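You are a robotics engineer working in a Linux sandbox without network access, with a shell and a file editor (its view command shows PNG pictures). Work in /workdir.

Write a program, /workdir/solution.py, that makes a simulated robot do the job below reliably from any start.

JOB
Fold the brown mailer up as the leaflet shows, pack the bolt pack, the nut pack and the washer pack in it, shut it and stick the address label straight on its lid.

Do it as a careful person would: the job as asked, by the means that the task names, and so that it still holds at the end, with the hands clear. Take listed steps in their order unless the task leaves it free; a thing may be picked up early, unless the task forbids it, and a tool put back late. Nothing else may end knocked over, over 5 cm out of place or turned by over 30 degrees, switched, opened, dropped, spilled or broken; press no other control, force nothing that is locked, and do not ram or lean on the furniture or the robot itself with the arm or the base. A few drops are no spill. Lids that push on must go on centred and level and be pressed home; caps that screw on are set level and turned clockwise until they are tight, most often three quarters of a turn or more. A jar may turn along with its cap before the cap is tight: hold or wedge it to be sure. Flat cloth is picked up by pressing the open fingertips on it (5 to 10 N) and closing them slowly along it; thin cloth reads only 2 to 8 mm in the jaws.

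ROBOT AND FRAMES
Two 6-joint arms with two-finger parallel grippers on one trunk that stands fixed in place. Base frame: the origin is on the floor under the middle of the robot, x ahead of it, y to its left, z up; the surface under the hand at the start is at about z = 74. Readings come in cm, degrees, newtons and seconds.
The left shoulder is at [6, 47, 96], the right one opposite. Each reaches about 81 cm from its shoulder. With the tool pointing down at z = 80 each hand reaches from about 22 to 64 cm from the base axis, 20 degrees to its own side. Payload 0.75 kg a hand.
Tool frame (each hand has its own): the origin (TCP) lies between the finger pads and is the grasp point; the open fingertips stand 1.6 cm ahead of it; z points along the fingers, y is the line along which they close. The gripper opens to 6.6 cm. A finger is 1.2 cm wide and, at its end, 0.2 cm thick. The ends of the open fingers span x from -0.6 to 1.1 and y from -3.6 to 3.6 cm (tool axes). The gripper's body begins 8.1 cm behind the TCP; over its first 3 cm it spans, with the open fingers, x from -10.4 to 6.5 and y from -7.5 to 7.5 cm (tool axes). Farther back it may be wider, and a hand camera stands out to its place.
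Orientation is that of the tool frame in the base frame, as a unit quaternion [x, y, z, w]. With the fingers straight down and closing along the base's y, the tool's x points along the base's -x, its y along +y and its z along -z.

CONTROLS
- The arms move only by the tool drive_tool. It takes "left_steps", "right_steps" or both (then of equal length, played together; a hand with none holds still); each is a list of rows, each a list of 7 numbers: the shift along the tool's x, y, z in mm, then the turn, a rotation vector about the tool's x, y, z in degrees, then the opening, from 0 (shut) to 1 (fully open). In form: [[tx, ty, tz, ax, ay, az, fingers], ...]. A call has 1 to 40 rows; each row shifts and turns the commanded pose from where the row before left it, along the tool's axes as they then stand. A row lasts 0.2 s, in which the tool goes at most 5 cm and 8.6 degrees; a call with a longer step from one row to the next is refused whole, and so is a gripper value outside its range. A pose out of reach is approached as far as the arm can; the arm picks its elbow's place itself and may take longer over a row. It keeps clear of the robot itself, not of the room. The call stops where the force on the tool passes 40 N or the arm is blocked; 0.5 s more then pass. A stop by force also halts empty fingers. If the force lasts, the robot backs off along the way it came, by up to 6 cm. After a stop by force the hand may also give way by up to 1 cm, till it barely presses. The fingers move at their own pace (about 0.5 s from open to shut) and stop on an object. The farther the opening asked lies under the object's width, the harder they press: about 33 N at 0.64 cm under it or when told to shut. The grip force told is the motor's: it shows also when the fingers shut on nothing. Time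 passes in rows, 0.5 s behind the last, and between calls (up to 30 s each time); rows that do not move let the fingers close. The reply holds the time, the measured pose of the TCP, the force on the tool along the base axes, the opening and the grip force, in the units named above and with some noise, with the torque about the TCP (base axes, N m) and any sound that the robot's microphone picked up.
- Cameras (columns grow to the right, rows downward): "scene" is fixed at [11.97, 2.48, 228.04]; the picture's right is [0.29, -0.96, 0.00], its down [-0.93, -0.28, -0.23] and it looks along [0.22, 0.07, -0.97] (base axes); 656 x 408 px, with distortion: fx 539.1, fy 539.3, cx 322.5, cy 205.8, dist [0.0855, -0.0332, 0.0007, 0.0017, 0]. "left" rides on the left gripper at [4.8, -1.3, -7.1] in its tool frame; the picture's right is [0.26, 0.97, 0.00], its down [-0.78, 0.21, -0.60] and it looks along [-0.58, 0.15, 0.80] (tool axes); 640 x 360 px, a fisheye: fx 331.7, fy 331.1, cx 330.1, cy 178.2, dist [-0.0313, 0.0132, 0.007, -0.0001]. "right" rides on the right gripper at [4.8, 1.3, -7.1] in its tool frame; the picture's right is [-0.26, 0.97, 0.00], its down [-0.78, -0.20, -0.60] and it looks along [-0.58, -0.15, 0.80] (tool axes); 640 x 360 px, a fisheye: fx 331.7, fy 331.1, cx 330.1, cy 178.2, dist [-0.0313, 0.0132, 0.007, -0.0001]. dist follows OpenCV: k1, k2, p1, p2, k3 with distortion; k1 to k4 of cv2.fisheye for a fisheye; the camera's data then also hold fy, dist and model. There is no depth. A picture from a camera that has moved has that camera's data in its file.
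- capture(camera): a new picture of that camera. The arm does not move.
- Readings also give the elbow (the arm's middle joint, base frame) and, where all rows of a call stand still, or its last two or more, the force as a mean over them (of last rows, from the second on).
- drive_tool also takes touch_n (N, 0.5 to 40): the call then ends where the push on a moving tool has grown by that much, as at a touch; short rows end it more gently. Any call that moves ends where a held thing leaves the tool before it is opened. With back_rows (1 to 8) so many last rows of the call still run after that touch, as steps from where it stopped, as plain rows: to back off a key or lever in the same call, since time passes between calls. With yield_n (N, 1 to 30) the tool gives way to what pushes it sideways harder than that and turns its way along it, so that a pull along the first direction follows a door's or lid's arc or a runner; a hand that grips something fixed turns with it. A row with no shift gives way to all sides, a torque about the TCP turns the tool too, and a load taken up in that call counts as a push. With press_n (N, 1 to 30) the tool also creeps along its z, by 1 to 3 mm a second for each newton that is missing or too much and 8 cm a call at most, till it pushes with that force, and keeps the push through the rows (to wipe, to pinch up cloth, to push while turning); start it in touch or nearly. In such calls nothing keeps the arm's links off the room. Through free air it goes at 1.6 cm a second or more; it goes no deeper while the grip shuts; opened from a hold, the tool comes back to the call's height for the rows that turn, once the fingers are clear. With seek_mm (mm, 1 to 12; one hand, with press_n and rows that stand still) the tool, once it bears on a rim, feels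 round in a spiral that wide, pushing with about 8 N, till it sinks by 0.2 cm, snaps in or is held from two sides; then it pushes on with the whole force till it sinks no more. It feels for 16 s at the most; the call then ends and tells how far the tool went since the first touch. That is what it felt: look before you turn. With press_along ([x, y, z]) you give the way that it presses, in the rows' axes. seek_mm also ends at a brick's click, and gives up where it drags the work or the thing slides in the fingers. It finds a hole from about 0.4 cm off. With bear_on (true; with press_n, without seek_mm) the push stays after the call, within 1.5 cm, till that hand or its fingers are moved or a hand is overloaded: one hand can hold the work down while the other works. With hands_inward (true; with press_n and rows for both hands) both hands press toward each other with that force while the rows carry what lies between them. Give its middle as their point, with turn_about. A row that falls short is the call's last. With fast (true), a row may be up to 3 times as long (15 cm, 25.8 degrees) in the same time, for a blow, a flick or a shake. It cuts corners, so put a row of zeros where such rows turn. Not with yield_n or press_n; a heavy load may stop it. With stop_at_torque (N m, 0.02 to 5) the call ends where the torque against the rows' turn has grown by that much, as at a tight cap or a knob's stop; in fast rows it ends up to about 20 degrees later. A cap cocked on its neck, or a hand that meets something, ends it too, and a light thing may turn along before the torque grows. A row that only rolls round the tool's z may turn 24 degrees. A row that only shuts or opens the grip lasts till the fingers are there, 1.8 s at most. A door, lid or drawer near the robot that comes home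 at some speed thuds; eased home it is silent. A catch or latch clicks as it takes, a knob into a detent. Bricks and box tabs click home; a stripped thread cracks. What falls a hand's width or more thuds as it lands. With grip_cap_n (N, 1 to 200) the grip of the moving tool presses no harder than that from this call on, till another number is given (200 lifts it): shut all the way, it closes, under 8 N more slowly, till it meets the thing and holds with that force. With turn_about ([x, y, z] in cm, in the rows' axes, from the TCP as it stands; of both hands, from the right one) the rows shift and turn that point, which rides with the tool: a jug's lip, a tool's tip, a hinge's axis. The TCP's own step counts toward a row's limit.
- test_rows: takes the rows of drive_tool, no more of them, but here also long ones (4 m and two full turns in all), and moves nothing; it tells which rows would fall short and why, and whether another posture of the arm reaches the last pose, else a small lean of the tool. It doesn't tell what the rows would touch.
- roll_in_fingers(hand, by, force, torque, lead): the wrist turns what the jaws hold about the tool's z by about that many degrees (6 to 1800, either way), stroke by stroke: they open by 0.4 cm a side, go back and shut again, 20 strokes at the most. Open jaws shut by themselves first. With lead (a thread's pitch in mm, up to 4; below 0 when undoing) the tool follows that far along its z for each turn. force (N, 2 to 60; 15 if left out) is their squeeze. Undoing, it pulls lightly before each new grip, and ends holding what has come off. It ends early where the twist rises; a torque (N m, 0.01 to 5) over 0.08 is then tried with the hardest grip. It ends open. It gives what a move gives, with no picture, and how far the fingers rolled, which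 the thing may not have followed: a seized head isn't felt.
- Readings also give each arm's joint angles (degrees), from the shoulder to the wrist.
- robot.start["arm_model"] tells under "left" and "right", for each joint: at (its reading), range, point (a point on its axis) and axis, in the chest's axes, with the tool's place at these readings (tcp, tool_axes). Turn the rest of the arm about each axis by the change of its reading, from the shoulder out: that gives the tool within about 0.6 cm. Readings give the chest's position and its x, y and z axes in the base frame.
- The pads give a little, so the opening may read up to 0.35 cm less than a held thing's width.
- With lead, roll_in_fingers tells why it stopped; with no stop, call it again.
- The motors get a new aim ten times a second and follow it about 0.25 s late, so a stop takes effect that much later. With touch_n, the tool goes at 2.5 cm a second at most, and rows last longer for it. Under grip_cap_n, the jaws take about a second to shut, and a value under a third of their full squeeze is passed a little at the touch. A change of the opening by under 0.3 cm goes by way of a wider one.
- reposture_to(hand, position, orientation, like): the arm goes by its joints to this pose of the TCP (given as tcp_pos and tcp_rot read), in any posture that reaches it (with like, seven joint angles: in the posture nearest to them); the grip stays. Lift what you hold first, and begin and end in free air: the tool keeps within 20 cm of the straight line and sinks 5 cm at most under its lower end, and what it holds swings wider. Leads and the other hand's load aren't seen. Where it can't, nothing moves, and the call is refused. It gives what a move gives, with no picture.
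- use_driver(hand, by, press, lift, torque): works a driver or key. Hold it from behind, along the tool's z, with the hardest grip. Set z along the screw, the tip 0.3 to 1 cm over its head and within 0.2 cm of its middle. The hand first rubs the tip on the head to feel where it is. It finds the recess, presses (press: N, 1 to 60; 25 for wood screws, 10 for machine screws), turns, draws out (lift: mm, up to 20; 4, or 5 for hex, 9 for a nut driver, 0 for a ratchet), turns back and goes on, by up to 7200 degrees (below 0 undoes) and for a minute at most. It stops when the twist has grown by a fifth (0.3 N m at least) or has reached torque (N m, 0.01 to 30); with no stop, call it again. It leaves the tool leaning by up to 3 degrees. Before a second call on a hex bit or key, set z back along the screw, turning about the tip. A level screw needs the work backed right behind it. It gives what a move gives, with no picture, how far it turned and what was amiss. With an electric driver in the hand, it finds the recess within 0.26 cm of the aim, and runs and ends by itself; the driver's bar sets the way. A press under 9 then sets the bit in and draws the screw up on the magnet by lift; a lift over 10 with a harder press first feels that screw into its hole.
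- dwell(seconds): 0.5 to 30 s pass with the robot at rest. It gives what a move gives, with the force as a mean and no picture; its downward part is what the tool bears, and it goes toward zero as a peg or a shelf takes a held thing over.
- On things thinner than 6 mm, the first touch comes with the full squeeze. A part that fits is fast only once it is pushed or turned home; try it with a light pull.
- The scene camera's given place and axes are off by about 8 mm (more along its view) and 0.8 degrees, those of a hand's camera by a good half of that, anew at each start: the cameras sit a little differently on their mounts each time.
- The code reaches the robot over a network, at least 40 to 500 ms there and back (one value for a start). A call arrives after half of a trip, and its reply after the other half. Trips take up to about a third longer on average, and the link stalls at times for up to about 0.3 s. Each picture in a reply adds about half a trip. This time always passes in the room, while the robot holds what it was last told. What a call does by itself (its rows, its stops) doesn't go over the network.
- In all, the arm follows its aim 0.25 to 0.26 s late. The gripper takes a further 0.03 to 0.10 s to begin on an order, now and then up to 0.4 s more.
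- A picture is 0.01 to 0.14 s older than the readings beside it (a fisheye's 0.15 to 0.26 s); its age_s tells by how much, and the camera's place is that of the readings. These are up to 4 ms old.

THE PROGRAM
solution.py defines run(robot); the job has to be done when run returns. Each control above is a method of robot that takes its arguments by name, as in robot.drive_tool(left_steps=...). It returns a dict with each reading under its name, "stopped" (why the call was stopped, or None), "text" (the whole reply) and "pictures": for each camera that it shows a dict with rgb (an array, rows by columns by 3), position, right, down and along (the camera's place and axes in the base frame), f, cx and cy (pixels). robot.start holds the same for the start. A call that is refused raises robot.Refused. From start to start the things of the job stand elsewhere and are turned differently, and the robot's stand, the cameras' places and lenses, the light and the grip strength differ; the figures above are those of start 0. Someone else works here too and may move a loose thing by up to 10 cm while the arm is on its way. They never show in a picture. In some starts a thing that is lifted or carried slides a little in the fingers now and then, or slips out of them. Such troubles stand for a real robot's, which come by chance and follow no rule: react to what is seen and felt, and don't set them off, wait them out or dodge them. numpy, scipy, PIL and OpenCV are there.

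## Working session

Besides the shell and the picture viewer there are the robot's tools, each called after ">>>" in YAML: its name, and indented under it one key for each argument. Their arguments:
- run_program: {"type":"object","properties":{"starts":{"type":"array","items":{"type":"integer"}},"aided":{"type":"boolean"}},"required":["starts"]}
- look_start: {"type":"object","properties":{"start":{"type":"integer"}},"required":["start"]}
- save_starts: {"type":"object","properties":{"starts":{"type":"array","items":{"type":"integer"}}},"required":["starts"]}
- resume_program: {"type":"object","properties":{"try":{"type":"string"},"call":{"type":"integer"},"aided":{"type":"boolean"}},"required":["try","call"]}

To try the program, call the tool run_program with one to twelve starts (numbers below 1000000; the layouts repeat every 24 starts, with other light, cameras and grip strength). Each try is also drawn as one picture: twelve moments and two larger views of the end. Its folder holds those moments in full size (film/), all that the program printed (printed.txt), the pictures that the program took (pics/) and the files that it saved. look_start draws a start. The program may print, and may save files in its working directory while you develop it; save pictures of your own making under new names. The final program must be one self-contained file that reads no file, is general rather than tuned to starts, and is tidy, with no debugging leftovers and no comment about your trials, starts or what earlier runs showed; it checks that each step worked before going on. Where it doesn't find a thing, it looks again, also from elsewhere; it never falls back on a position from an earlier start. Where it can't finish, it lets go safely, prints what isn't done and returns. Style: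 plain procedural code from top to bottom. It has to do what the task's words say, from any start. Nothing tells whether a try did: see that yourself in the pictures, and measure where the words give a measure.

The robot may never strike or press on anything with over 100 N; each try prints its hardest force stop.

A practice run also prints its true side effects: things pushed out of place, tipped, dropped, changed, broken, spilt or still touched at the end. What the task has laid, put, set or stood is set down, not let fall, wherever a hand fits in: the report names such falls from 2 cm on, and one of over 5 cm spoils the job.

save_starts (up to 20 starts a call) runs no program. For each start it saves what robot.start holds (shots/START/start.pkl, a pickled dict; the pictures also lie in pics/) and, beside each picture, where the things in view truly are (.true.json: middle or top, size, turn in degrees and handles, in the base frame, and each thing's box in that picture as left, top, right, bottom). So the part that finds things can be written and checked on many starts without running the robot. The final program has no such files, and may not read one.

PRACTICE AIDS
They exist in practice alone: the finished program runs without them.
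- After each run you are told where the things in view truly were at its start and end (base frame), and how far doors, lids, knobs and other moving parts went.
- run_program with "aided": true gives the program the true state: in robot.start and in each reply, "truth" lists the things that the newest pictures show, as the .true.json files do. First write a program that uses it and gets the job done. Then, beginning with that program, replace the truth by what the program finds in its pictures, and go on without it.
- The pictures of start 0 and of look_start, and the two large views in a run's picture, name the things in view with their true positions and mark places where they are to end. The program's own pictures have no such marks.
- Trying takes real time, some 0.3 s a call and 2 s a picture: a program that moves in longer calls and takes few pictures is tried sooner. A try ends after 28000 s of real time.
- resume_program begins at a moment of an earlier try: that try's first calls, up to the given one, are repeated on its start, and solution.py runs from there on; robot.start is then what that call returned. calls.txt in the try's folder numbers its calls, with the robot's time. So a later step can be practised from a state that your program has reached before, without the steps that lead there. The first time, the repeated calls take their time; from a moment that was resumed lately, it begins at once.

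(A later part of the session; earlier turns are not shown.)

```bash
cd /workdir; cat src/50_travel.py src/55_blank.py
```

```text
# ---------------------------------------------------------------- travel through free air

NO_PUSH = np.zeros(3)


def postures(hand, p, R):
    """All sets of joint angles, elbow up, that give this pose."""
    wrist = p - 20 * R[:, 2]
    out = wrist - arms[hand]['points'][0]
    q = np.array([SIGN[hand] * np.degrees(np.arctan2(out[1], out[0])), 20.0, 90.0, 0, 0, 0])
    for _ in range(8):
        points, axes, _, straight = chain(hand, q)
        J = np.cross(axes[:3], points[4] - points[:3]).T
        q[:3] += np.clip(np.degrees(np.linalg.solve(J.T @ J + np.eye(3), J.T @ (wrist - points[4]))), -25, 25)
    basis = frame(np.cross(axes[3], axes[4]), axes[4])
    turn = basis.T @ R @ straight.T @ basis
    roll, bend = np.degrees(np.arctan2(turn[1, 0], -turn[2, 0])), np.degrees(np.arccos(np.clip(turn[0, 0], -1, 1)))
    twist = np.degrees(np.arctan2(turn[0, 1], turn[0, 2])) * np.sign(axes[5] @ axes[3])
    found = [solve(hand, p, R, np.r_[q[:3], wrap(roll + flip), sign * bend, wrap(twist + flip)]) for flip, sign in ((0, 1), (180, -1))]
    return [q for q in found if q is not None]


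def home(hand):
    return np.array([25.0, -5, 95, 0, 85, 0]) + arms[hand]['offsets']


def swing_room(hand, first, last, gap):
    """The least room along a swing of the joints, less at its ends than is asked in its middle."""
    travel = np.abs(last - first) @ [1.0, 1.0, 0.9, 0.5, 0.5, 0.25]
    shares = np.linspace(0, 1, int(travel / 2.5) + 3)[1:-1]
    least = 99
    for k in shares[np.argsort(np.abs(shares - 0.5))]:
        least = min(least, room(hand, first + k * (last - first), gap)[0] + max(0.0, 1.7 - 0.15 * travel * min(k, 1 - k)))
        if least < 0:
            break
    return least


def way_to(hand, goal, gap):
    """Postures through which the arm swings to the goal with room to spare."""
    start = arms[hand]['aim']
    up, back = np.array([0, -16, 4, 0, 0, 0]), np.array([-18, -22, 14, 0, 0, 0])
    ways = [[], [(start + goal) / 2 + up], [start + up, goal + up], [start + back, goal + back], [start + up, goal + back],
            [start + back, goal + up], [start + 2 * up, goal + 2 * up], [start + up, home(hand), goal + up],
            [start + back, home(hand), goal + back]]
    dice = np.random.default_rng(0)
    ways += [[end + dice.normal(size=6) * [12, 8, 10, 12, 12, 12] + up for end in (start, goal)] for _ in range(25)]
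    for way in ways:
        if all(swing_room(hand, a, b, gap) > 2.0 for a, b in zip([start] + way, way + [goal])):
            return way + [goal]
    return None


def swing_to(hand, goal, gap=None):
    """Swing the arm to these joint angles, round whatever is in the way. Returns whether there was a way."""
    gap = arms[hand]['opening'] * FULL_GAP if gap is None else gap
    way = way_to(hand, goal, max(gap, arms[hand]['opening'] * FULL_GAP))
    if way is None:
        return False
    if abs(gap - arms[hand]['opening'] * FULL_GAP) > 0.01:
        play({hand: [(arms[hand]['aim'], gap / FULL_GAP, NO_PUSH)]})
    for q in way:
        reposture(hand, q)
    return True


def fit_postures(hand, poses):
    """The postures at the first pose from which the hand can follow the other poses, the best first."""
    rated = []
    for q in postures(hand, *poses[0][:2]):
        try:
            first = (q, (poses[0][2] or 0.0) / FULL_GAP, NO_PUSH)
            route = [first] + plan(hand, poses[1:], 15, 40, start=first)
        except Setback:
            continue
        if all(clear_of_obstacles(hand, step, opening * FULL_GAP) for step, opening, _ in route):
            bend = min(abs(step[4]) for step, _, _ in route)
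            rated.append((np.abs(q - arms[hand]['aim']).max() + 0.5 * abs(q[3]) + 10 * max(0, 20 - bend), q))
    return [q for _, q in sorted(rated, key=lambda pair: pair[0])]


def approach(hand, poses):
    """Travel to the first of these poses, in a posture from which the others can be reached."""
    for q in fit_postures(hand, poses):
        if swing_to(hand, q, poses[0][2]):
            return
    raise Setback('the %s hand finds no way to %s' % (hand, np.round(poses[0][0], 1)))


def go_home(hand):
    if not swing_to(hand, home(hand)):
        raise Setback('the %s arm finds no way back' % hand)


def look_from(hand, eye, target):
    """A picture of the target taken from this spot, or from one nearer to the arm's shoulder."""
    s, shoulder = SIGN[hand], arms[hand]['points'][0]
    mount = frame([-0.58, -0.15 * s, 0.8], [-0.78, -0.2 * s, -0.6])
    for nearer in (0, 6, 12):
        spot = eye + nearer * unit((shoulder - eye) * [1, 1, 0]) + 0.4 * nearer * EZ
        rolls = [frame(target - spot, EX + 0.1 * EY) @ spin(roll * EZ) @ mount.T for roll in range(0, 360, 45)]
        choices = [q for R in rolls for q in postures(hand, spot - R @ [4.8, 1.3 * s, -7.1], R)]
        for q in sorted(choices, key=lambda q: np.abs(q - arms[hand]['aim']) @ [1, 1, 1, 0.7, 0.7, 0.5] + 0.3 * abs(q[3])):
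            if room(hand, q, FULL_GAP)[0] > 2.0 and clear_of_obstacles(hand, q, FULL_GAP) and swing_to(hand, q, FULL_GAP):
                return look(hand)
    raise Setback('the %s camera cannot get a view of %s' % (hand, np.round(target)))


def in_base(point):
    """A point of the mailer's frame in the base frame."""
    axes, origin = mailer_pose()
    return origin + axes @ np.asarray(point, float)


def at(R, point, where, gap=None, push=NO_PUSH, place=None):
    """The pose in which a point of the tool lies at `where`; the axes, place and push are in the mailer's frame."""
    turn, origin = mailer_pose(place)
    return origin + turn @ (np.asarray(where, float) - R @ point), turn @ R, gap, turn @ np.asarray(push, float)


def where_is(hand, point):
    """Where a point of the tool is, in the mailer's frame."""
    (p, R), (turn, origin) = tool_pose(hand), mailer_pose()
    return (p + R @ point - origin) @ turn


def fingertip(y=0.0):
    return np.array([TIP_X, y, TIP])


def backed(pose, by, gap=None):
    """The pose drawn back along the fingers."""
    return pose[0] - by * pose[1][:, 2], pose[1], pose[2] if gap is None else gap, NO_PUSH


def raised(pose, by, gap=None):
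    return pose[0] + by * EZ, pose[1], pose[2] if gap is None else gap, NO_PUSH


def pointing(hand, azimuth, elevation, roll):
    """Tool axes in the mailer's frame. The hand comes in from its own side, `azimuth` round toward the front and
    `elevation` above the table. At roll 0 its camera is on top; at roll 90 it is on the side of the lid."""
    z = -np.array([SIGN[hand] * cosd(azimuth) * cosd(elevation), -sind(azimuth) * cosd(elevation), sind(elevation)])
    level = np.array([-sind(azimuth) * SIGN[hand], -cosd(azimuth), 0]) * SIGN[hand]
    return frame(z, -level) @ spin(SIGN[hand] * roll * EZ)


def lowest_tip(R, gap):
    """The corner of the fingertips that touches the table first."""
    corners = np.array([(x, s * (gap / 2 + 0.1), TIP) for x in (-0.28, 0.72) for s in (-1, 1)])
    heights = corners @ R[2]
    return corners[heights < heights.min() + 0.08].mean(axis=0)




# ---------------------------------------------------------------- taking stock of the table

def calibration_views(hand, centre):
    """Postures that show the blank to the hand's camera from several sides."""
    s, views = SIGN[hand], []
    out = unit((centre - arms[hand]['points'][0]) * [1, 1, 0])
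    across = np.cross(EZ, out)
    for roll, tilt, side, distance in ((-20, 10, 0, 27), (40, 5, 22, 26), (95, 25, -10, 30), (115, 30, 5, 26), (30, 15, -28, 27)):
        for more, farther in ((0, 0), (0, 3), (-10, 2), (10, 5), (-10, 6), (-20, 3), (20, 9)):
            R = spin(-s * side * out) @ spin(-(tilt + more) * across) @ frame(-EZ, spin(s * (50 - roll) * EZ) @ across)
            p = centre - R @ ((distance + farther) * np.array([-0.58, -0.15 * s, 0.8]) + [4.8, 1.3 * s, -7.1])
            q = solve(hand, p, R, [50, 30, 80, 0, 60, 0])
            if q is not None and p[2] > world['table'] + 10 and clear_of_obstacles(hand, q, FULL_GAP):
                views.append(q)
                break
    return views


def leaflet_foot(pictures, near=None):
    """The point and the direction of the line on which the leaflet stands, from where white paper borders on the mat."""
    points = []
    for picture in pictures:
        _, mat, smooth = card_and_mat(picture)
        light = smooth.min(axis=2)
        white = (light > 1.3 * np.median(smooth[mat].max(axis=1))) & (light > 0.72 * smooth.max(axis=2))
        white = cv2.morphologyEx(white.astype(np.uint8), cv2.MORPH_OPEN, np.ones((2, 2), np.uint8))
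        y, x = np.nonzero((cv2.dilate(white, np.ones((3, 3), np.uint8)) > white) & (cv2.dilate(mat.astype(np.uint8), np.ones((5, 5), np.uint8)) > 0))
        if len(x):
            points.append(on_plane(camera_pose(picture), to_rays(picture, np.c_[x, y]), world['table'])[:, :2])
    points = np.unique(np.round(np.vstack(points + [np.zeros((0, 2))]) * 2), axis=0) / 2
    points = points[(np.abs(points[:, 1]) < 45) & (np.abs(points[:, 0] - (near[0][0] if near else 68)) < (8 if near else 22))]
    best = (16, None)
    for slant in np.arange(-16, 17, 1.0):
        along, across = (points @ spin(slant * EZ)[:2, :2]).T[::-1]
        for x in np.arange(46, 90, 0.5):
            covered = np.unique(np.round(along[np.abs(across - x) < 0.6]))
            score = len(covered) - 0.6 * max(0, x - 76) * 2
            if score > best[0]:
                best = (score, (spin(slant * EZ) @ [x, np.median(covered), 0] + world['table'] * EZ, slant))
    return best[1]


def mark_leaflet(foot):
    world['leaflet'] = foot
    axes = spin(foot[1] * EZ) @ spin(15 * EY)
    world['obstacles']['leaflet'] = (foot[0] + axes @ [5, 0, 15], axes, np.array([5, 27, 17]))


def mark_label(label):
    world['label'] = label
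    axes = spin(label[2] * EZ)
    world['obstacles']['feeder'] = (np.r_[label[:2], label[3] - 4] + axes @ [0, 4.6, 0], axes, np.array([6, 5.7, 3.7]))


def feeder_edge():
    """How far to the left the feeder reaches."""
    middle, axes, half = world['obstacles']['feeder']
    return middle[1] + np.abs(axes[1]) @ half


# ---------------------------------------------------------------- sliding the blank to where both hands can work on it

def kept_clear(place):
    """The place, shifted so that the flat blank touches neither the leaflet nor the feeder."""
    corners = OUTLINE @ spin(place[2] * EZ)[:2, :2].T + place[:2]
    foot, slant = world['leaflet']
    ahead = np.array([cosd(slant), sind(slant)])
    return place - [max(0, np.max((corners - foot[:2]) @ ahead) + 1.2), min(0, corners[:, 1].min() - feeder_edge() - 1.5), 0]


def first_place():
    """Where the front and the back wall are raised: the nearer the leaflet, the more the blank is turned to keep the right wrist off the trunk."""
    for turn in np.arange(0, 36, 5.0):
        place = kept_clear(np.array([41.5 - 0.2 * turn, 0.3 - 0.08 * turn, turn - 90]))
        if place[0] > 41 - 0.27 * turn:
            break
    return place


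def tray_place():
    return np.array([43.5, max(4.0, feeder_edge() + 29), -90.0])


def lid_place():
    return np.array([42.0, max(2.0, feeder_edge() + 26), -90.0])


def slide_blank(goal):
    """Press the fingertips on the blank and take it as far toward the goal as one stroke can."""
    first, middle = world['place'], np.array([0, 4.0, 0])
    turn = wrap(goal[2] - first[2])
    ends = [place[:2] + (spin(place[2] * EZ) @ middle)[:2] for place in (first, goal)]
    path = [first]
    for k in np.linspace(0, 1, 2 + int(max(abs(turn) / 12, np.linalg.norm(ends[1] - ends[0]) / 4))):
        yaw = first[2] + k * turn
        path.append(kept_clear(np.r_[ends[0] + k * (ends[1] - ends[0]) - (spin(yaw * EZ) @ middle)[:2], yaw]))
    strokes = []
    for hand, spot, roll in product(HANDS, ((0, 0), (0, 15), (11, 0), (-11, 0), (0, -7.6)), range(0, 360, 90)):
        poses = [at(spin(roll * EZ) @ frame(-EZ, EY), fingertip(), (*spot, CARD), 3.0, -13 * EZ, place) for place in path]
        q, count = None, 0
        for p, R, _, _ in poses:
            q = next(iter(postures(hand, p, R)), None) if q is None else solve(hand, p, R, q)
            if q is None or q[2] < 32 or not clear_of_obstacles(hand, q, 3.0):
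                break
            count += 1
        strokes.append((count - 0.01 * np.hypot(spot[0], spot[1] - 4), hand, poses[:count]))
    _, hand, poses = max(strokes, key=lambda stroke: stroke[0])
    if len(poses) < 3:
        raise Setback('neither hand can slide the blank')
    say('stroke', hand, len(poses), len(path))
    go_home(OTHER[hand])
    line_up(hand, [raised(poses[0], 5), *poses])
    move(hand, [raised(poses[0], 0.7), poses[0]], 6)
    move(hand, poses[1:] + poses[-1:], 9)
    world['place'] = path[len(poses) - 1]
    note('slid', hand)
    let_go(hand, 6)
    inspect(hand, loose=True)
```

```bash
cd /workdir; cat src/60_fold.py src/90_job.py
```

```text
# ---------------------------------------------------------------- folding the tray

SET_TIME = 4.0                  # a crease must be held this long to take its set


def wait(seconds):
    world['reply'] = world['robot'].dwell(seconds=seconds)


def here(hand, gap=None, push=NO_PUSH):
    return *chain(hand, arms[hand]['aim'])[2:], gap, push


def let_go(hand, by=8.0):
    """Take the load off the fingertips and draw them back."""
    move(hand, [raised(here(hand), 0.5), backed(raised(here(hand), 0.5), by)], 10)


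def across_wall(hand, plane, slope):
    """Tool axes for jaws astride a plane through the X axis, `plane` degrees up from the front. Within that plane
    the fingers rise by `slope` toward the hand's own side."""
    return spin((90 - plane) * EX) @ pointing(hand, 0, slope, 180)


def shifted(pose, by, turn=NO_PUSH, about=NO_PUSH):
    """The pose turned about a point and shifted, all in the mailer's frame."""
    axes, origin = mailer_pose()
    turn, about = spin(axes @ turn), origin + axes @ about
    return about + turn @ (pose[0] - about) + axes @ by, turn @ pose[1], *pose[2:]


def pinch_front_up(hand, lean):
    """With one fingertip on the floor and the other on the front wall's edge, lever the wall off the table."""
    s = SIGN[hand]
    reach = 0.65 + 5 * cosd(world['angles']['front']) + 0.15 * sind(world['angles']['front'])

    def pose(lean, z, gap, span, force=0.0):
        return at(across_wall(hand, 90 + lean, 72), np.array([0.72, -s * span / 2, TIP]), (4 * s, -4.5, z), gap, -force * EZ)

    wide = reach + 0.55
    line_up(hand, [pose(-3, 6, wide, wide), pose(-3, CARD, wide, wide), pose(lean, CARD, wide, wide)])
    move(hand, [pose(-3, 1.1, wide, wide)], 6)
    settle(hand)
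    move(hand, [pose(-3, 0.25, wide, wide, 15)], 2)
    move(hand, [pose(-3, 0.25, reach - 0.9, reach - 0.2, 15)], 2.5, grip_cap_n=11)
    span = finger_gap(hand)
    note('closed', hand)
    move(hand, [pose(angle, 0.25, span - 1.0, span, 15) for angle in np.linspace(-3, lean, 4)[1:]] + [pose(lean, 0.25, span - 1.0, span, 15)] * 15, 12, 41)
    note('pinched', hand)
    move(hand, [pose(lean, 0.25, 6.4, span, 8), pose(lean, 1.2, 6.4, 6.4), pose(lean, 7, 6.4, 6.4)], 8, 15, grip_cap_n=200)
    expect(front=min(world['angles']['front'] + 14, 30))


GRIPS = {'front': ('front', 42, 2.5, 2.6), 'high': ('front', 42, 3.6, 3.3), 'back': ('back', 35, 6.5, 2.6)}


def choose_grip(hand, grip):
    """Note which wall the hand is to hold, the fingers' slope, their X and their distance from the crease."""
    wall, slope, X, up = GRIPS[grip]
    arms[hand].update(grip=grip, wall=wall, slope=slope, X=X * SIGN[hand], up=up, held=None)


def wall_grip(hand, angle, gap=0.0, force=0.0):
    """The pose in which a hand holds its wall at this angle."""
    arm = arms[hand]
    front = arm['wall'] == 'front'
    where = on_panel(arm['wall'], (arm['X'], (5.15 + arm['up']) * (-1 if front else 1), CARD / 2), **{arm['wall']: angle})
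    return at(across_wall(hand, angle if front else 180 - angle, arm['slope']), fingertip(), where, gap, -force * EZ, arm['held'])


def holds(hand):
    return arms[hand]['held'] is not None and 0.08 < finger_gap(hand) < 0.7


def check_hold(hand):
    if not holds(hand):
        raise Setback('the %s hand has no hold on the %s wall' % (hand, arms[hand]['wall']))


def turn_wall(hand, angle, force=6.0):
    """Turn the gripped wall about its crease."""
    first = world['angles'][arms[hand]['wall']]
    move(hand, [wall_grip(hand, a, force=force) for a in np.linspace(first, angle, 2 + int(abs(angle - first) / 10))], 8)
    check_hold(hand)
    world['angles'][arms[hand]['wall']] = angle


def seat_wall(hand):
    """Stand the gripped wall up and press its crease on the table, which tells how far from it the fingers truly are."""
    turn_wall(hand, 85)
    note('seat', hand)
    arms[hand]['up'] += np.clip(lag(hand)[2], -0.5, 2.0)


def overfold(hand):
    """Turn the gripped wall well past upright and let the crease take its set."""
    turn_wall(hand, 132)
    wait(SET_TIME)
    note('set', hand)
    turn_wall(hand, 82)


def grip_low_front(hand):
    """Get the jaws astride the front wall, which has hardly left the table, and shut them."""
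    choose_grip(hand, 'front')
    arm, first = arms[hand], world['angles']['front']
    plane = max(52, first)
    depth = min(5 - arm['up'], (5 * sind(first) - 0.65) / sind(plane))
    arm['up'] = 5 - depth

    def astride(angle, gap, clear):
        R, edge = across_wall(hand, plane, arm['slope']), on_panel('front', (arm['X'], -10.15, 0), front=angle)
        return at(R, fingertip(SIGN[hand] * gap / 2), edge + depth * np.array([0, cosd(plane), -sind(plane)]) - clear * EY, gap)

    touching = 0.3 + depth * np.tan(np.radians(plane - first))
    before = astride(first, touching + 2.6, 1.3)
    closing = [astride(first, touching + 2.6 * k, 0.2 + 1.1 * k) for k in np.linspace(1, 0, 7)]
    closing += [astride(first + k * (plane - first), (1 - k) * touching, 0.0) for k in np.linspace(0, 1, 6)[1:]]
    line_up(hand, [raised(backed(before, 4), 4), before] + [wall_grip(hand, angle) for angle in np.linspace(plane, 132, 8)])
    move(hand, [backed(before, 2)], 8)
    settle(hand)
    move(hand, closing + closing[-1:] * 3, 4)
    note('gripped', hand)
    arm['held'] = world['place']
    check_hold(hand)
    expect(front=plane)


def hold(hand, grip):
    """Have this hand, and not the other, hold a standing wall upright."""
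    if not (holds(hand) and arms[hand]['grip'] == grip):
        let_wall_go(hand)
        choose_grip(hand, grip)
        if holds(OTHER[hand]) and arms[OTHER[hand]]['wall'] == arms[hand]['wall']:
            let_wall_go(OTHER[hand])
        astride = wall_grip(hand, world['angles'][arms[hand]['wall']], 3.5)
        line_up(hand, [raised(backed(astride, 5), 3), astride])
        move(hand, [raised(backed(astride, 2.5), 1.5), astride], 7)
        settle(hand, 0.2)
        move(hand, [here(hand, 0.0)] * 3)
        arms[hand]['held'] = world['place']
        turn_wall(hand, 89, 12)
        note('holding', hand)
    let_wall_go(OTHER[hand])


def let_wall_go(hand, by=9.0):
    if arms[hand]['held'] is not None:
        arms[hand]['held'] = None
        clear = backed(here(hand, 2.5), by)
        move(hand, [here(hand, 2.5)] * 3 + [clear, raised(clear, 2)], 9)


def level_mailer(hand):
    """Slacken the grip for a moment, so that the mailer lies flat on the table again."""
    move(hand, [wall_grip(hand, 90, 1.2)] * 5 + [wall_grip(hand, 90)] * 4 + [wall_grip(hand, 90, force=10)])
    check_hold(hand)


def carry(hand, place):
    """Slide the mailer by the gripped wall to this place."""
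    first, poses = arms[hand]['held'], []
    change = np.r_[place[:2] - world['place'][:2], wrap(place[2] - world['place'][2])]
    for k in np.linspace(0, 1, 6):
        arms[hand]['held'] = first + k * change
        poses.append(wall_grip(hand, world['angles'][arms[hand]['wall']]))
    move(hand, poses, 6, 20)
    world['place'] = place
    check_hold(hand)


def grip_back_wall(hand):
    """The other hand tips the blank up by its front wall, so that this one can get astride the back wall."""
    holder, lift = OTHER[hand], 4.0 * EZ + 0.7 * EY + 2.0 * SIGN[hand] * EX
    choose_grip(hand, 'back')
    middle = on_panel('back', (0, 5.15 + arms[hand]['up'], CARD / 2), back=0)
    grip = shifted(wall_grip(hand, 0, FULL_GAP), NO_PUSH, 28 * EX, middle)
    grip = shifted(grip, lift, 12 * EX, -5.15 * EY)
    approach(hand, [shifted(grip, 9 * SIGN[hand] * EX), grip] + [wall_grip(hand, angle) for angle in (60, 75, 89)])
    move(holder, [shifted(wall_grip(holder, 35), lift)], 6)
    note('tipped', holder)
    check_hold(holder)
    move(hand, [grip], 7)
    move(hand, [here(hand, 0.0)] * 4)
    note('astride', hand, holder)
    arms[hand]['held'] = world['place']
    check_hold(hand)
    let_wall_go(holder, 4.5)
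    move(hand, [raised(wall_grip(hand, 50), 2), wall_grip(hand, 60)], 6)
    expect(back=60, front=70)
    go_home(holder)


def flatten_front(hand, most=160):
    """Press the front wall nearly flat on the floor, so that it springs back no farther than upright."""
    R, first = pointing(hand, 55, 60, 180), world['angles']['front']

    def pose(angle, clear=0.0, force=0.0):
        return at(R, fingertip(), on_panel('front', (SIGN[hand] * 2.0, -9.2, -0.4 - clear), front=angle), 0.0,
                  force * np.array([0, sind(angle), cosd(angle)]))

    start = shifted(pose(first), -2.2 * EY)
    arc = [pose(angle, force=np.interp(angle, [120, 150], [3, 12])) for angle in np.r_[first:most:15, most]]
    approach(hand, [raised(start, 5), start] + arc)
    move(hand, [start], 8)
    settle(hand, 0.2)
    move(hand, arc, 5)
    wait(SET_TIME)
    note('flat', hand, OTHER[hand])
    move(hand, [pose(angle) for angle in np.arange(most, 79, -16)] + [pose(80, 0.6), raised(pose(80, 1.0), 5)], 7)
    expect(front=88)


def fold_ear(hand, wall, most):
    """Push one ear round, past square, with the shut fingers."""
    name, s, toward = '%s %s ear' % (hand, wall), SIGN[hand], -1 if wall == 'front' else 1

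    def pose(angle, clear=0.0, force=0.0):
        share = np.clip(angle / 145, 0, 1)
        R = pointing(hand, 5 - 12 * share, 56, -60) if wall == 'front' else pointing(hand, 10, 47, -100)
        where = on_panel(name, (s * 12.0, toward * 6.5, -0.35 - clear), **{name: angle})
        normal = folded({**world['angles'], name: angle})[name][0][:, 2]
        return at(R, fingertip(), where, 0.0, force * normal)

    first = world['angles'][name]
    poses = [raised(shifted(pose(first, 1.2), (s * EX + toward * EY) * 2), 4), pose(first, 1.2)] + [pose(angle, force=2) for angle in np.r_[first:most:15, most]]
    approach(hand, poses)
    move(hand, poses[1:2], 8)
    settle(hand, 0.2)
    move(hand, poses[2:], 5)
    wait(SET_TIME)
    note(name, hand)
    move(hand, [pose(angle) for angle in np.arange(most, 69, -15)] + [pose(70, 0.5), backed(pose(70, 0.5), 4), raised(backed(pose(70, 0.5), 7), 3)], 9)
    expect(**{name: 86})


def raise_side(hand):
    """The other hand tilts the mailer by the wall that it holds; this one reaches under a side and pushes it upright."""
    holder, s, name = OTHER[hand], SIGN[hand], hand + ' outer'
    R = pointing(hand, 45, 34, 180)

    def pose(angle, clear=0.0, force=0.0):
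        return at(R, fingertip(), on_panel(name, (s * 13.0, -2.8, -0.4 - clear), **{name: angle}), 0.0,
                  force * np.array([-s * sind(angle), 0, cosd(angle)]))

    under = at(R, fingertip(), (s * 14.0, -3.6, 1.2), 0.0)
    outside = shifted(under, -3.9 * EY)
    arc = [pose(angle, force=2) for angle in (35, 50, 65, 80, 94)]
    approach(hand, [raised(outside, 5), outside, under] + arc)
    move(hand, [outside], 8)
    move(holder, [shifted(wall_grip(holder, 90), NO_PUSH, -9 * s * EY, -8.58 * s * EX)], 6, 10)
    note('lifted', holder)
    move(hand, [under], 6)
    play({hand: plan(hand, arc[:1], 3), holder: plan(holder, [wall_grip(holder, 90, force=12)], 5, 10)})
    note('lowered', holder, hand)
    move(hand, arc[1:], 5)
    wait(SET_TIME)
    note('raised', hand)
    move(hand, [pose(70), pose(50), pose(45, 0.5), backed(pose(45, 0.5), 8)], 8)
    level_mailer(holder)
    expect(**{name: 50})


def roll_side(hand):
    """Roll a side's inner half over the ears, pinch the two halves together and press the tab into its slot."""
    s, holder = SIGN[hand], OTHER[hand]

    def pose(X, z, elevation, gap, force=0.0):
        """The outer fingertip is at X and z, or as far out from there as the wall's top keeps a finger that leans in."""
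        R = spin(np.interp(elevation, [30, 80], [0, 33]) * EX) @ pointing(hand, 0, elevation, -90)
        return at(R, fingertip(-s * gap / 2), (s * (X + (5.2 - z) * max(0.0, -cosd(elevation))), -0.5, z), gap, -force * EZ)

    def rolled(top, inner, force):
        spot = on_panel(hand + ' inner', (s * 16.9, 0, 0), **{hand + ' outer': 90, hand + ' top': top, hand + ' inner': inner})
        across, up = 8.73 - s * spot[0], spot[2] - 2.8
        return pose(8.73, 2.8, np.degrees(np.arctan2(across, up * 1.1)), np.hypot(across, up), force)

    first = pose(*np.abs(on_panel(hand + ' outer', (13.6 * s, 0, -1.3))[::2]), 32, 0.0)
    over = [pose(11.8, 4.4, 32, 1.5), pose(12.3, 3.5, 31, 6.0), pose(10.6, 3.1, 31, 6.0), pose(9.2, 2.9, 33, 5.5), rolled(60, 10, 2),
            rolled(88, 10, 3), rolled(97, 25, 3), rolled(97, 42, 2)]
    low = [pose(8.85, 2.3, 92, 3.1), pose(8.85, 1.3, 90, 3.3)]
    closing = [pose(8.73, 1.3, 90 - 2 * (2.8 - gap), gap) for gap in np.arange(2.8, 0.5, -0.3)]
    beside = shifted(first, -8.5 * EY + 0.5 * EZ)
    approach(hand, [raised(beside, 4), beside, first] + over + low)
    move(hand, [beside, first], 7)
    move(hand, over, 4, 20)
    note('rolled', hand)
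    move(hand, low, 3, 20)
    note('low', hand)
    move(hand, closing + [(*closing[-1][:2], 0.0, NO_PUSH)] * 2, 3)
    note('pinched', hand, holder)
    move(hand, [(*pose(8.73, 1.0, 90, 1.0)[:2], 0.0, -10 * EZ)] * 3, 3, grip_cap_n=6)
    note('pressed', hand, holder)
    move(hand, [pose(9.2, 1.5, 90, 2.2)] * 2 + [pose(9.3, 9, 90, 2.2)], 6, grip_cap_n=200)
    expect(**{hand + part: 90 for part in (' outer', ' top', ' inner', ' front ear', ' back ear')}, front=90)


# ---------------------------------------------------------------- the job, step by step

def withdraw():
    """After a setback: a hand that holds no wall opens a little and draws back."""
    for hand in HANDS:
        if holds(hand):
            continue
        arms[hand]['held'] = None
        gap = min(FULL_GAP, finger_gap(hand) + 1.2)
        if room(hand, joints(hand), gap)[0] < 3:
            for away in (raised(backed(here(hand, gap), 4), 3), raised(here(hand, gap), 5), backed(here(hand, gap), 4)):
                try:
                    move(hand, [here(hand, gap), here(hand, gap), away], 6, grip_cap_n=200)
                    break
                except Setback:
                    pass


def repeat(what, step, check, tries=3):
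    """Do a step until the check, which looks at the outcome, finds it done."""
    spare = 4
    while tries:
        try:
            step()
        except Moved:
            if spare:
                spare -= 1
                continue
        except Setback as setback:
            print('%s: %s' % (what, setback))
            say('SETBACK', what, setback)
            withdraw()
        tries -= 1
        try:
            if check():
                note('DONE ' + what)
                mark(what)
                return
            say('NOT DONE', what)
        except Setback as setback:
            say('SETBACK in check', what, setback)
            withdraw()
    raise GiveUp(what)


def fold(what, hand, grip, steps, goals, tries=3):
    """Have the other hand hold the mailer by this grip, if one is named, and do the steps till the creases are within their goals."""
    def step():
        if grip:
            hold(OTHER[hand], grip)
        for action, *details in steps:
            action(hand, *details)

    def check():
        inspect(OTHER[hand] if holds(hand) else hand, goals)
        return all(low <= world['angles'][name] <= high for name, (low, high) in goals.items())

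    repeat(what, step, check, tries)


def survey():
    """Find the blank, calibrate the arms and their cameras on it, and find the other things."""
    for hand in HANDS:
        go_home(hand)
    scene = look('scene')
    world['place'] = find_blank(scene)
    foot = leaflet_foot([scene])
    if foot:
        mark_leaflet(foot)
    pictures = []
    for hand in HANDS:
        pictures += [look(hand) for q in calibration_views(hand, in_base((0, 4, 0))) if swing_to(hand, q, FULL_GAP)]
        go_home(hand)
    world['place'], shares = calibrate(pictures, world['place'])
    say('shares', shares, [picture['camera'][0] for picture in pictures], [arms[hand]['offsets'] for hand in HANDS])
    world['calibrated'] = all(sum(share > 0.75 for share, picture in zip(shares, pictures) if picture['camera'] == hand) >= 3 for hand in HANDS)
    calibrated()
    foot = leaflet_foot(pictures, foot) or foot
    say('leaflet', foot)
    if foot is None:
        raise Setback('the leaflet was not found')
    mark_leaflet(foot)
    find_label()
    go_home('right')
    find_packs()


def clear_table():
    """Lay the packs aside and slide the blank to its place."""
    def parked(name):
        find_pack(name)
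        return world['packs'][name][1] > 34

    for name in sorted(PACKS, key=lambda name: -world['packs'][name][1]):
        if world['packs'][name][1] < 39:
            repeat('lay the %s aside' % name, lambda: park_pack(name), lambda: parked(name), 4)

    def in_place():
        miss = world['place'] - first_place()
        return np.hypot(*miss[:2]) < 1.0 and abs(wrap(miss[2])) < 3.5

    say('first place', first_place(), tray_place())
    if not in_place():
        repeat('slide the blank to its place', lambda: slide_blank(first_place()), in_place, 7)
    go_home('left')


def raise_front(hand):
    if world['angles']['front'] < 55:
        grip_low_front(hand)
    else:
        hold(hand, 'front')
    seat_wall(hand)
    overfold(hand)


def raise_back(hand):
    if world['angles']['back'] < 35:
        if not holds(OTHER[hand]):
            hold(OTHER[hand], 'front')
        grip_back_wall(hand)
    else:
        hold(hand, 'back')
    seat_wall(hand)
    carry(hand, tray_place())
    overfold(hand)
    turn_wall(hand, 89, 10)


def bring(hand, grip, place):
    """Slide the mailer to a place by one of its standing walls."""
    def step():
        hold(hand, grip)
        turn_wall(hand, 89)
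        carry(hand, place)
        turn_wall(hand, 89, 10)

    def check():
        inspect(OTHER[hand], loose=not holds(hand))
        return np.hypot(*(world['place'] - place)[:2]) < 2.5 and abs(wrap(world['place'][2] - place[2])) < 8

    repeat('move the mailer', step, check)


def fold_tray():
    fold('lift the front wall', 'right', None, [(pinch_front_up, 42)], {'front': (22, 180)}, 4)
    fold('raise the front wall', 'right', None, [(raise_front,)], {'front': (62, 110)})
    fold('raise the back wall', 'left', None, [(raise_back,)], {'back': (62, 110)})
    fold('square the front wall', 'right', 'back', [(flatten_front,)], {'front': (80, 105)})
    for hand, grip in (('right', 'back'), ('left', 'front')):
        for wall in ('back', 'front'):
            ear = '%s %s ear' % (hand, wall)
            fold('turn the %s in' % ear, hand, grip, [(fold_ear, wall, 145 if wall == 'back' else 142)], {ear: (72, 115)})
        square = [(flatten_front, 93)] if grip == 'back' else []
        fold('raise the %s wall' % hand, hand, grip, square + [(raise_side,)], {hand + ' outer': (35, 95)})
        fold('roll the %s wall in' % hand, hand, grip, [(roll_side,)], {hand + ' outer': (82, 98), hand + ' top': (70, 110), hand + ' inner': (70, 110)})


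def pack_mailer():
    bring('right', 'front', lid_place())
    let_wall_go('right')
    go_home('right')
    for name in PACKS:
        repeat('pack the ' + name, lambda: (find_pack(name), put_in_mailer(name)), lambda: is_packed(name), 5)
    go_home('left')


def shut_mailer():
    fold('bend the flap', 'left', 'high', [(roll_flap,)], {'flap': (52, 100)})
    for hand in HANDS:
        fold('bend the %s wing' % hand, hand, 'high', [(turn_wing,)], {hand + ' wing': (50, 120)})
        fold('turn the %s wing in' % hand, hand, 'high', [(pinch_wing,)], {hand + ' wing': (90, 120)})
    fold('shut the lid', 'right', 'high', [(shut_lid,)], {'lid': (84, 100)})


def label_mailer():
    repeat('take the label', lambda: (find_label(), take_label()), label_taken)
    repeat('lay the label on the lid', lambda: (inspect('left', loose=True), lay_label(), smooth_label()), label_is_on, 1)


def job(robot):
    set_up_arms(robot)
    world.update(angles=dict.fromkeys(CREASES, 0.0), calibrated=False)
    repeat('find the things', survey, lambda: world['calibrated'])
    clear_table()
    fold_tray()
    pack_mailer()
    shut_mailer()
    label_mailer()
    for hand in HANDS:
        go_home(hand)
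```

```bash
cd /workdir; cat src/65_packs.py src/70_lid.py src/75_label.py
```

```text
# ---------------------------------------------------------------- the packs

PACKS = {'bolt pack': (7.6, 3.8, 2.0), 'nut pack': (4.8, 4.4, 1.8), 'washer pack': (5.8, 3.2, 1.8)}
BERTHS = {'bolt pack': (-2.9, 0.5, CARD), 'nut pack': (2.9, 0.5, CARD), 'washer pack': (-2.7, 0.5, CARD + 2.0)}
PARKING = [(46, 42), (56, 42), (37, 43), (51, 34.5), (41, 49.5), (52, 49.5)]
PACK_LEAN = 22


def pack_grip(name, place, lean, lift=0.0, gap=0.0):
    """The pose in which the jaws hold a pack across its width, leaning back from the way (x, y, yaw) that it points."""
    along = np.array([cosd(place[2]), sind(place[2]), 0])
    R = frame(sind(lean) * along - cosd(lean) * EZ, np.cross(along, EZ))
    return np.r_[place[:2], world['table'] + PACKS[name][2] - 1.05 + lift] - R @ fingertip(), R, gap, NO_PUSH


def pack_way(name, lean, stops):
    """Poses that take a pack from where it lies through the stops (x, y, yaw, lift), or None if the arm cannot."""
    for turn in sorted((0, 180), key=lambda turn: abs(wrap(world['packs'][name][2] + turn - stops[0][2]))):
        place = world['packs'][name] + [0, 0, turn]
        grip = pack_grip(name, place, lean, 0, FULL_GAP)
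        poses = [backed(grip, 5), grip, pack_grip(name, place, lean, 2.8)] + [pack_grip(name, stop, lean, stop[3]) for stop in stops]
        for q in fit_postures('left', poses):
            route = plan('left', poses[1:-2], 20, 60, start=(q, 1.0, NO_PUSH))
            if all(room('left', step, PACKS[name][1], False)[0] > 0.3 for step, _, _ in route):
                return poses
    return None


def move_pack(name, poses):
    hand, width = 'left', PACKS[name][1]
    approach(hand, poses)
    check_pack_place(name)
    move(hand, [raised(poses[1], 1.8)], 7)
    settle(hand, 0.25)
    move(hand, [poses[1]] + [(*poses[1][:2], 0.0, NO_PUSH)] * 4, 4)
    note('gripped', hand)
    for pose in poses[2:-1]:
        if finger_gap(hand) < 1.2:
            raise Setback('the %s is not in the fingers' % name)
        move(hand, [pose], 11)
    settle(hand, 0.15)
    note('over', hand)
    move(hand, poses[-1:], 3)
    note('down', hand)
    free = (*poses[-1][:2], width + 0.7, NO_PUSH)
    move(hand, [free] * 4 + [raised(free, 1.6), raised(free, 2.6, free[2] + 0.6), backed(raised(free, 3, FULL_GAP - 1), 7)], 7)


def drag_pack(name):
    """Press on a pack that lies too far off to be gripped and draw it nearer."""
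    hand, top = 'left', np.r_[world['packs'][name][:2], world['table'] + PACKS[name][2]]
    out = unit((top - arms[hand]['points'][0]) * [1, 1, 0])
    R = frame(out - 1.2 * EZ, np.cross(EZ, out))
    on = (top - R @ lowest_tip(R, 1.5), R, 1.5, -7 * EZ)
    poses = [raised(on, 5), raised(on, 0.8), on, (on[0] - 11 * out, *on[1:])]
    approach(hand, poses)
    check_pack_place(name)
    move(hand, poses[1:2], 8)
    settle(hand, 0.2)
    move(hand, poses[2:] + [raised(poses[-1], 0.5), raised(poses[-1], 5)], 4)


def park_pack(name):
    """Lay a pack aside, pointing ahead."""
    others = [place[:2] for other, place in world['packs'].items() if other != name]
    spot = next(spot for spot in PARKING if all(np.any(np.abs(place - spot) > [8.0, 6.5]) for place in others))
    for lean in (0, 22, -22, 40, -40):
        for heading in (25, 205):
            poses = pack_way(name, lean, [(*spot, heading, 2.8), (*spot, heading, 0)])
            if poses:
                return move_pack(name, poses)
    return drag_pack(name)


def put_in_mailer(name):
    """Carry a pack over the wall and set it down on the mailer's floor."""
    axes, origin = mailer_pose()
    berth, beside = (np.r_[(origin + axes @ spot)[:2], world['place'][2] + 90] for spot in (BERTHS[name], (-17, -0.5, 0)))
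    poses = pack_way(name, PACK_LEAN, [(*beside, 2.8), (*beside, 6.8), (*berth, 6.8), (*berth, BERTHS[name][2] + 2.3), (*berth, BERTHS[name][2])])
    if poses:
        move_pack(name, poses)
    else:
        park_pack(name)


# ---------------------------------------------------------------- shutting the lid

def lid_point(X, forward, up):
    """A point given from the lid's crease: toward the inside and along the lid."""
    return on_panel('lid', (X, 10.15 + up, CARD / 2 + forward))


def lid_axes(angle):
    return spin((angle + world['angles']['lid'] + world['angles']['back'] - 90) * EX)


def roll_flap(hand):
    """Take the flap from the side and turn it about its crease."""
    def pose(angle, gap=0.0, force=0.0):
        where = lid_point(4.8 * SIGN[hand], 3.05 * sind(angle), 10 + 3.05 * cosd(angle))
        return at(lid_axes(angle) @ pointing(hand, 0, 0, 0), fingertip(), where, gap, force * unit((lid_point(0, 0, 0) - where) * [0, 1, 1]))

    first = world['angles']['flap']
    arc = [pose(angle, force=np.interp(angle, [0, 20], [0, 4])) for angle in np.r_[first:112:15, 112]]
    approach(hand, [backed(pose(first, 5.0), 7), pose(first, 5.0)] + arc)
    move(hand, [pose(first, 5.0)], 8)
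    settle(hand, 0.2)
    move(hand, [pose(first)] * 4 + arc, 5)
    note('flap', hand, OTHER[hand])
    wait(SET_TIME)
    move(hand, [pose(angle) for angle in np.r_[112:60:-13, 60]] + [pose(60, 1.5)] * 3 + [backed(pose(60, 1.5), 6)], 9)
    expect(flap=64)


def turn_wing(hand):
    """Take a wing from the side and turn it past square."""
    name = hand + ' wing'

    def pose(angle, gap=0.0):
        where = lid_point(SIGN[hand] * (7.47 + 2.3 * cosd(angle)), 2.3 * sind(angle), 5.4)
        return at(lid_axes(0) @ pointing(hand, angle, 20, 180), fingertip(), where, gap)

    first = world['angles'][name]
    world['angles']['back'] = 86
    arc = [pose(angle) for angle in np.r_[first:110:12, 110]]
    approach(hand, [raised(backed(pose(first, 4.5), 1), 7), pose(first, 4.5)] + arc)
    move(hand, [pose(first, 4.5)], 8)
    settle(hand, 0.2)
    move(hand, arc[:1] * 4 + arc, 5, 25)
    note('turned', hand, OTHER[hand])
    wait(SET_TIME)
    move(hand, [pose(angle) for angle in np.arange(110, 60, -12)] + [pose(62, 1.6)] * 3 + [backed(pose(62, 1.6), 6)], 8)
    expect(**{name: 63})


def pinch_wing(hand):
    """The front finger pushes the wing on round; the rear one backs the lid."""
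    R = lid_axes(0) @ pointing(hand, 0, 26, 180)

    def pose(angle, clear=0.0):
        X = 7.47 + 2.9 * cosd(angle) + (0.4 + clear) * sind(angle)
        forward = 2.9 * sind(angle) - (0.3 + clear) * cosd(angle)
        gap = forward + np.interp(angle, [118, 135], [1.5, 0.2])
        return at(R, fingertip(-gap / 2 * np.sign(R[1, 1])), lid_point(X * SIGN[hand], forward, 5.2), gap, (-SIGN[hand] * 1.5 * (angle > 80), 0, 0))

    start = shifted(pose(70), 2.5 * SIGN[hand] * EX)
    arc = [pose(angle) for angle in (70, 85, 100, 115, 128, 140, 152, 163, 172)]
    approach(hand, [raised(backed(start, 3), 2), start] + arc)
    move(hand, [start], 8)
    settle(hand, 0.2)
    move(hand, arc, 4)
    wait(SET_TIME)
    note('wing', hand)
    clear = shifted((*arc[-3][:2], FULL_GAP, NO_PUSH), -1.3 * EY)
    move(hand, [clear, clear, backed(clear, 9)], 8)
    expect(**{hand + ' wing': 98})


def shut_lid(hand):
    """With one fingertip on the flap and the other behind the lid, squeeze the flap in and lead the lid down; then press it home."""
    holder = OTHER[hand]

    def pose(lid, flap, lean, gap=3.0, force=0.0):
        """The front fingertip is on the flap."""
        world['angles'].update(lid=lid, flap=flap, back=np.interp(lid, [0, 15], [86, 92]))
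        R = spin(lean * EX) @ pointing(hand, 0, 45, 180)
        return at(R, fingertip(-gap / 2 * np.sign(R[1, 1])), on_panel('flap', (0.5 * SIGN[hand], 22.45, -0.05)), gap, -force * EZ)

    def pressing(lid, lean, gap, force):
        """The rear fingertip is on the lid."""
        world['angles'].update(lid=lid)
        R = spin(lean * EX) @ pointing(hand, 0, 45, 180)
        return at(R, fingertip(gap / 2 * np.sign(R[1, 1])), lid_point(0.5 * SIGN[hand], -0.3, 7.7), gap, -force * EZ)

    known = dict(world['angles'])
    first = raised(pose(known['lid'], known['flap'], -3, 3.8), 1.0)
    held = [pose(lid, flap, lean, gap, 1) for lid, flap, lean, gap in ((12, 72, -3, 3.8), (24, 86, -3, 3.8), (30, 98, -3, 3.4), (35, 108, -1, 3.0))]
    free = [pose(lid, 108, lid - 36, force=2) for lid in (44, 53, 60, 65, 70)]
    home = [pressing(75, 25, 5.0, 4), pressing(83, 15, 5.8, 6), pressing(90, 10, 5.8, 9), pressing(91, 10, 5.8, 11)]
    world['angles'].update(known)
    approach(hand, [backed(first, 6), first] + held + free + home)
    move(hand, [first], 8)
    settle(hand, 0.2)
    move(hand, held, 4)
    note('lid', hand, holder)
    turn_wall(holder, 85, 3)
    let_wall_go(holder)
    move(hand, free, 4)
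    note('entered', hand)
    move(hand, home, 3)
    note('home', hand)
    wait(SET_TIME)
    let_go(hand)
    expect(lid=92, flap=88, back=89, front=86)


# ---------------------------------------------------------------- the label

LABEL = (5.6, 7.6)
LABEL_GRIP = 0.9                # how far from its edge the fingertips hold the label
LID_TOP = 5.35
LID_MIDDLE = 0.15


def label_axes(pitch):
    """Tool axes for jaws that hold the label's near end, the upper finger on its print, in the frame of the label or the mailer."""
    return spin(-pitch * EX) @ frame(EY, -EZ)


def take_label():
    """Pinch the end of the label that overhangs the feeder and peel the label off."""
    hand, (x, y, yaw, z) = 'right', world['label']
    axes = spin(yaw * EZ)

    def pose(pitch, ahead, up, gap):
        R = axes @ label_axes(pitch)
        return np.array([x, y, z]) + axes @ [0, LABEL_GRIP - LABEL[1] / 2 + ahead, up] - R @ fingertip(), R, gap, NO_PUSH

    for pitch in (25, 30, 35, 42, 50, 60, 66):
        poses = [pose(pitch, -2.0, 1.5, 2.6), pose(pitch, -1.6, 0.1, 2.6), pose(pitch, 0, 0.1, 2.6), pose(pitch, 0, 0.3, 0.0), pose(pitch, 0.7, 3.0, 0.0),
                 pose(pitch, 0.7, 10, 0.0)]
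        if fit_postures(hand, poses):
            break
    say('pitch', pitch)
    approach(hand, poses)
    check_label_place()
    move(hand, poses[1:2], 5)
    settle(hand, 0.1)
    move(hand, poses[2:3], 3)
    settle(hand, 0.1)
    move(hand, poses[3:4] * 5 + poses[4:5], 3)
    move(hand, poses[5:], 7)
    note('label up', hand)


def label_over_lid(height, lift=0.0, gap=0.0):
    """The pose in which the label's far edge is at its place on the lid and the fingertips are this high above the lid."""
    free = LABEL[1] - LABEL_GRIP
    Y = LID_MIDDLE + LABEL[1] / 2 - np.sqrt(free ** 2 - height ** 2)
    return at(label_axes(30), fingertip(), (0, Y, LID_TOP + height + lift), gap)


def lay_label():
    """Set the label's far edge on the lid and lay the rest down after it."""
    hand, top = 'right', (LABEL[1] - LABEL_GRIP) * sind(30)
    down = [label_over_lid(height) for height in np.linspace(top, 0.4, 7)]
    approach(hand, [label_over_lid(top, 5), *down])
    move(hand, [label_over_lid(top, 1.5)], 5)
    settle(hand, 0.08)
    check_label_in_hand()
    move(hand, down, 2.5)
    note('laid', hand)


def smooth_label():
    """Press the label's far part on, draw the other hand's finger out from under its near end and press that on too."""
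    hand, holder = 'left', 'right'
    R = pointing(hand, -10, 55, 180)

    def dab(X, Y):
        above, on = (at(R, lowest_tip(R, 0.0), (X, Y, LID_TOP + height), 0.0, -force * EZ) for height, force in ((0.7, 0), (-0.2, 5)))
        return [above, on, on, on, above]

    approach(hand, [raised(dab(0, 3.2)[0], 4), *dab(0, 3.2), *dab(0, 0)])
    move(hand, dab(0, 3.2)[:1], 6)
    settle(hand, 0.2)
    move(hand, dab(0, 3.2) + dab(0, 1.7) + dab(0, 0.2)[:-1], 4)
    free = label_over_lid(0.9, 0, 1.2)
    move(holder, [free] * 3 + [shifted(free, -3 * EY), shifted(free, -3 * EY + 6 * EZ)], 3.5)
    note('out', hand, holder)
    go_home(holder)
    spots = [(0, -1.5), (0, -3.0), (-2, -3.0), (-2, 0), (-2, 3.2), (2, 3.2), (2, 0), (2, -3.0)]
    move(hand, dab(0, 0.2)[-1:] + [pose for spot in spots for pose in dab(*spot)], 5)
    let_go(hand)
```

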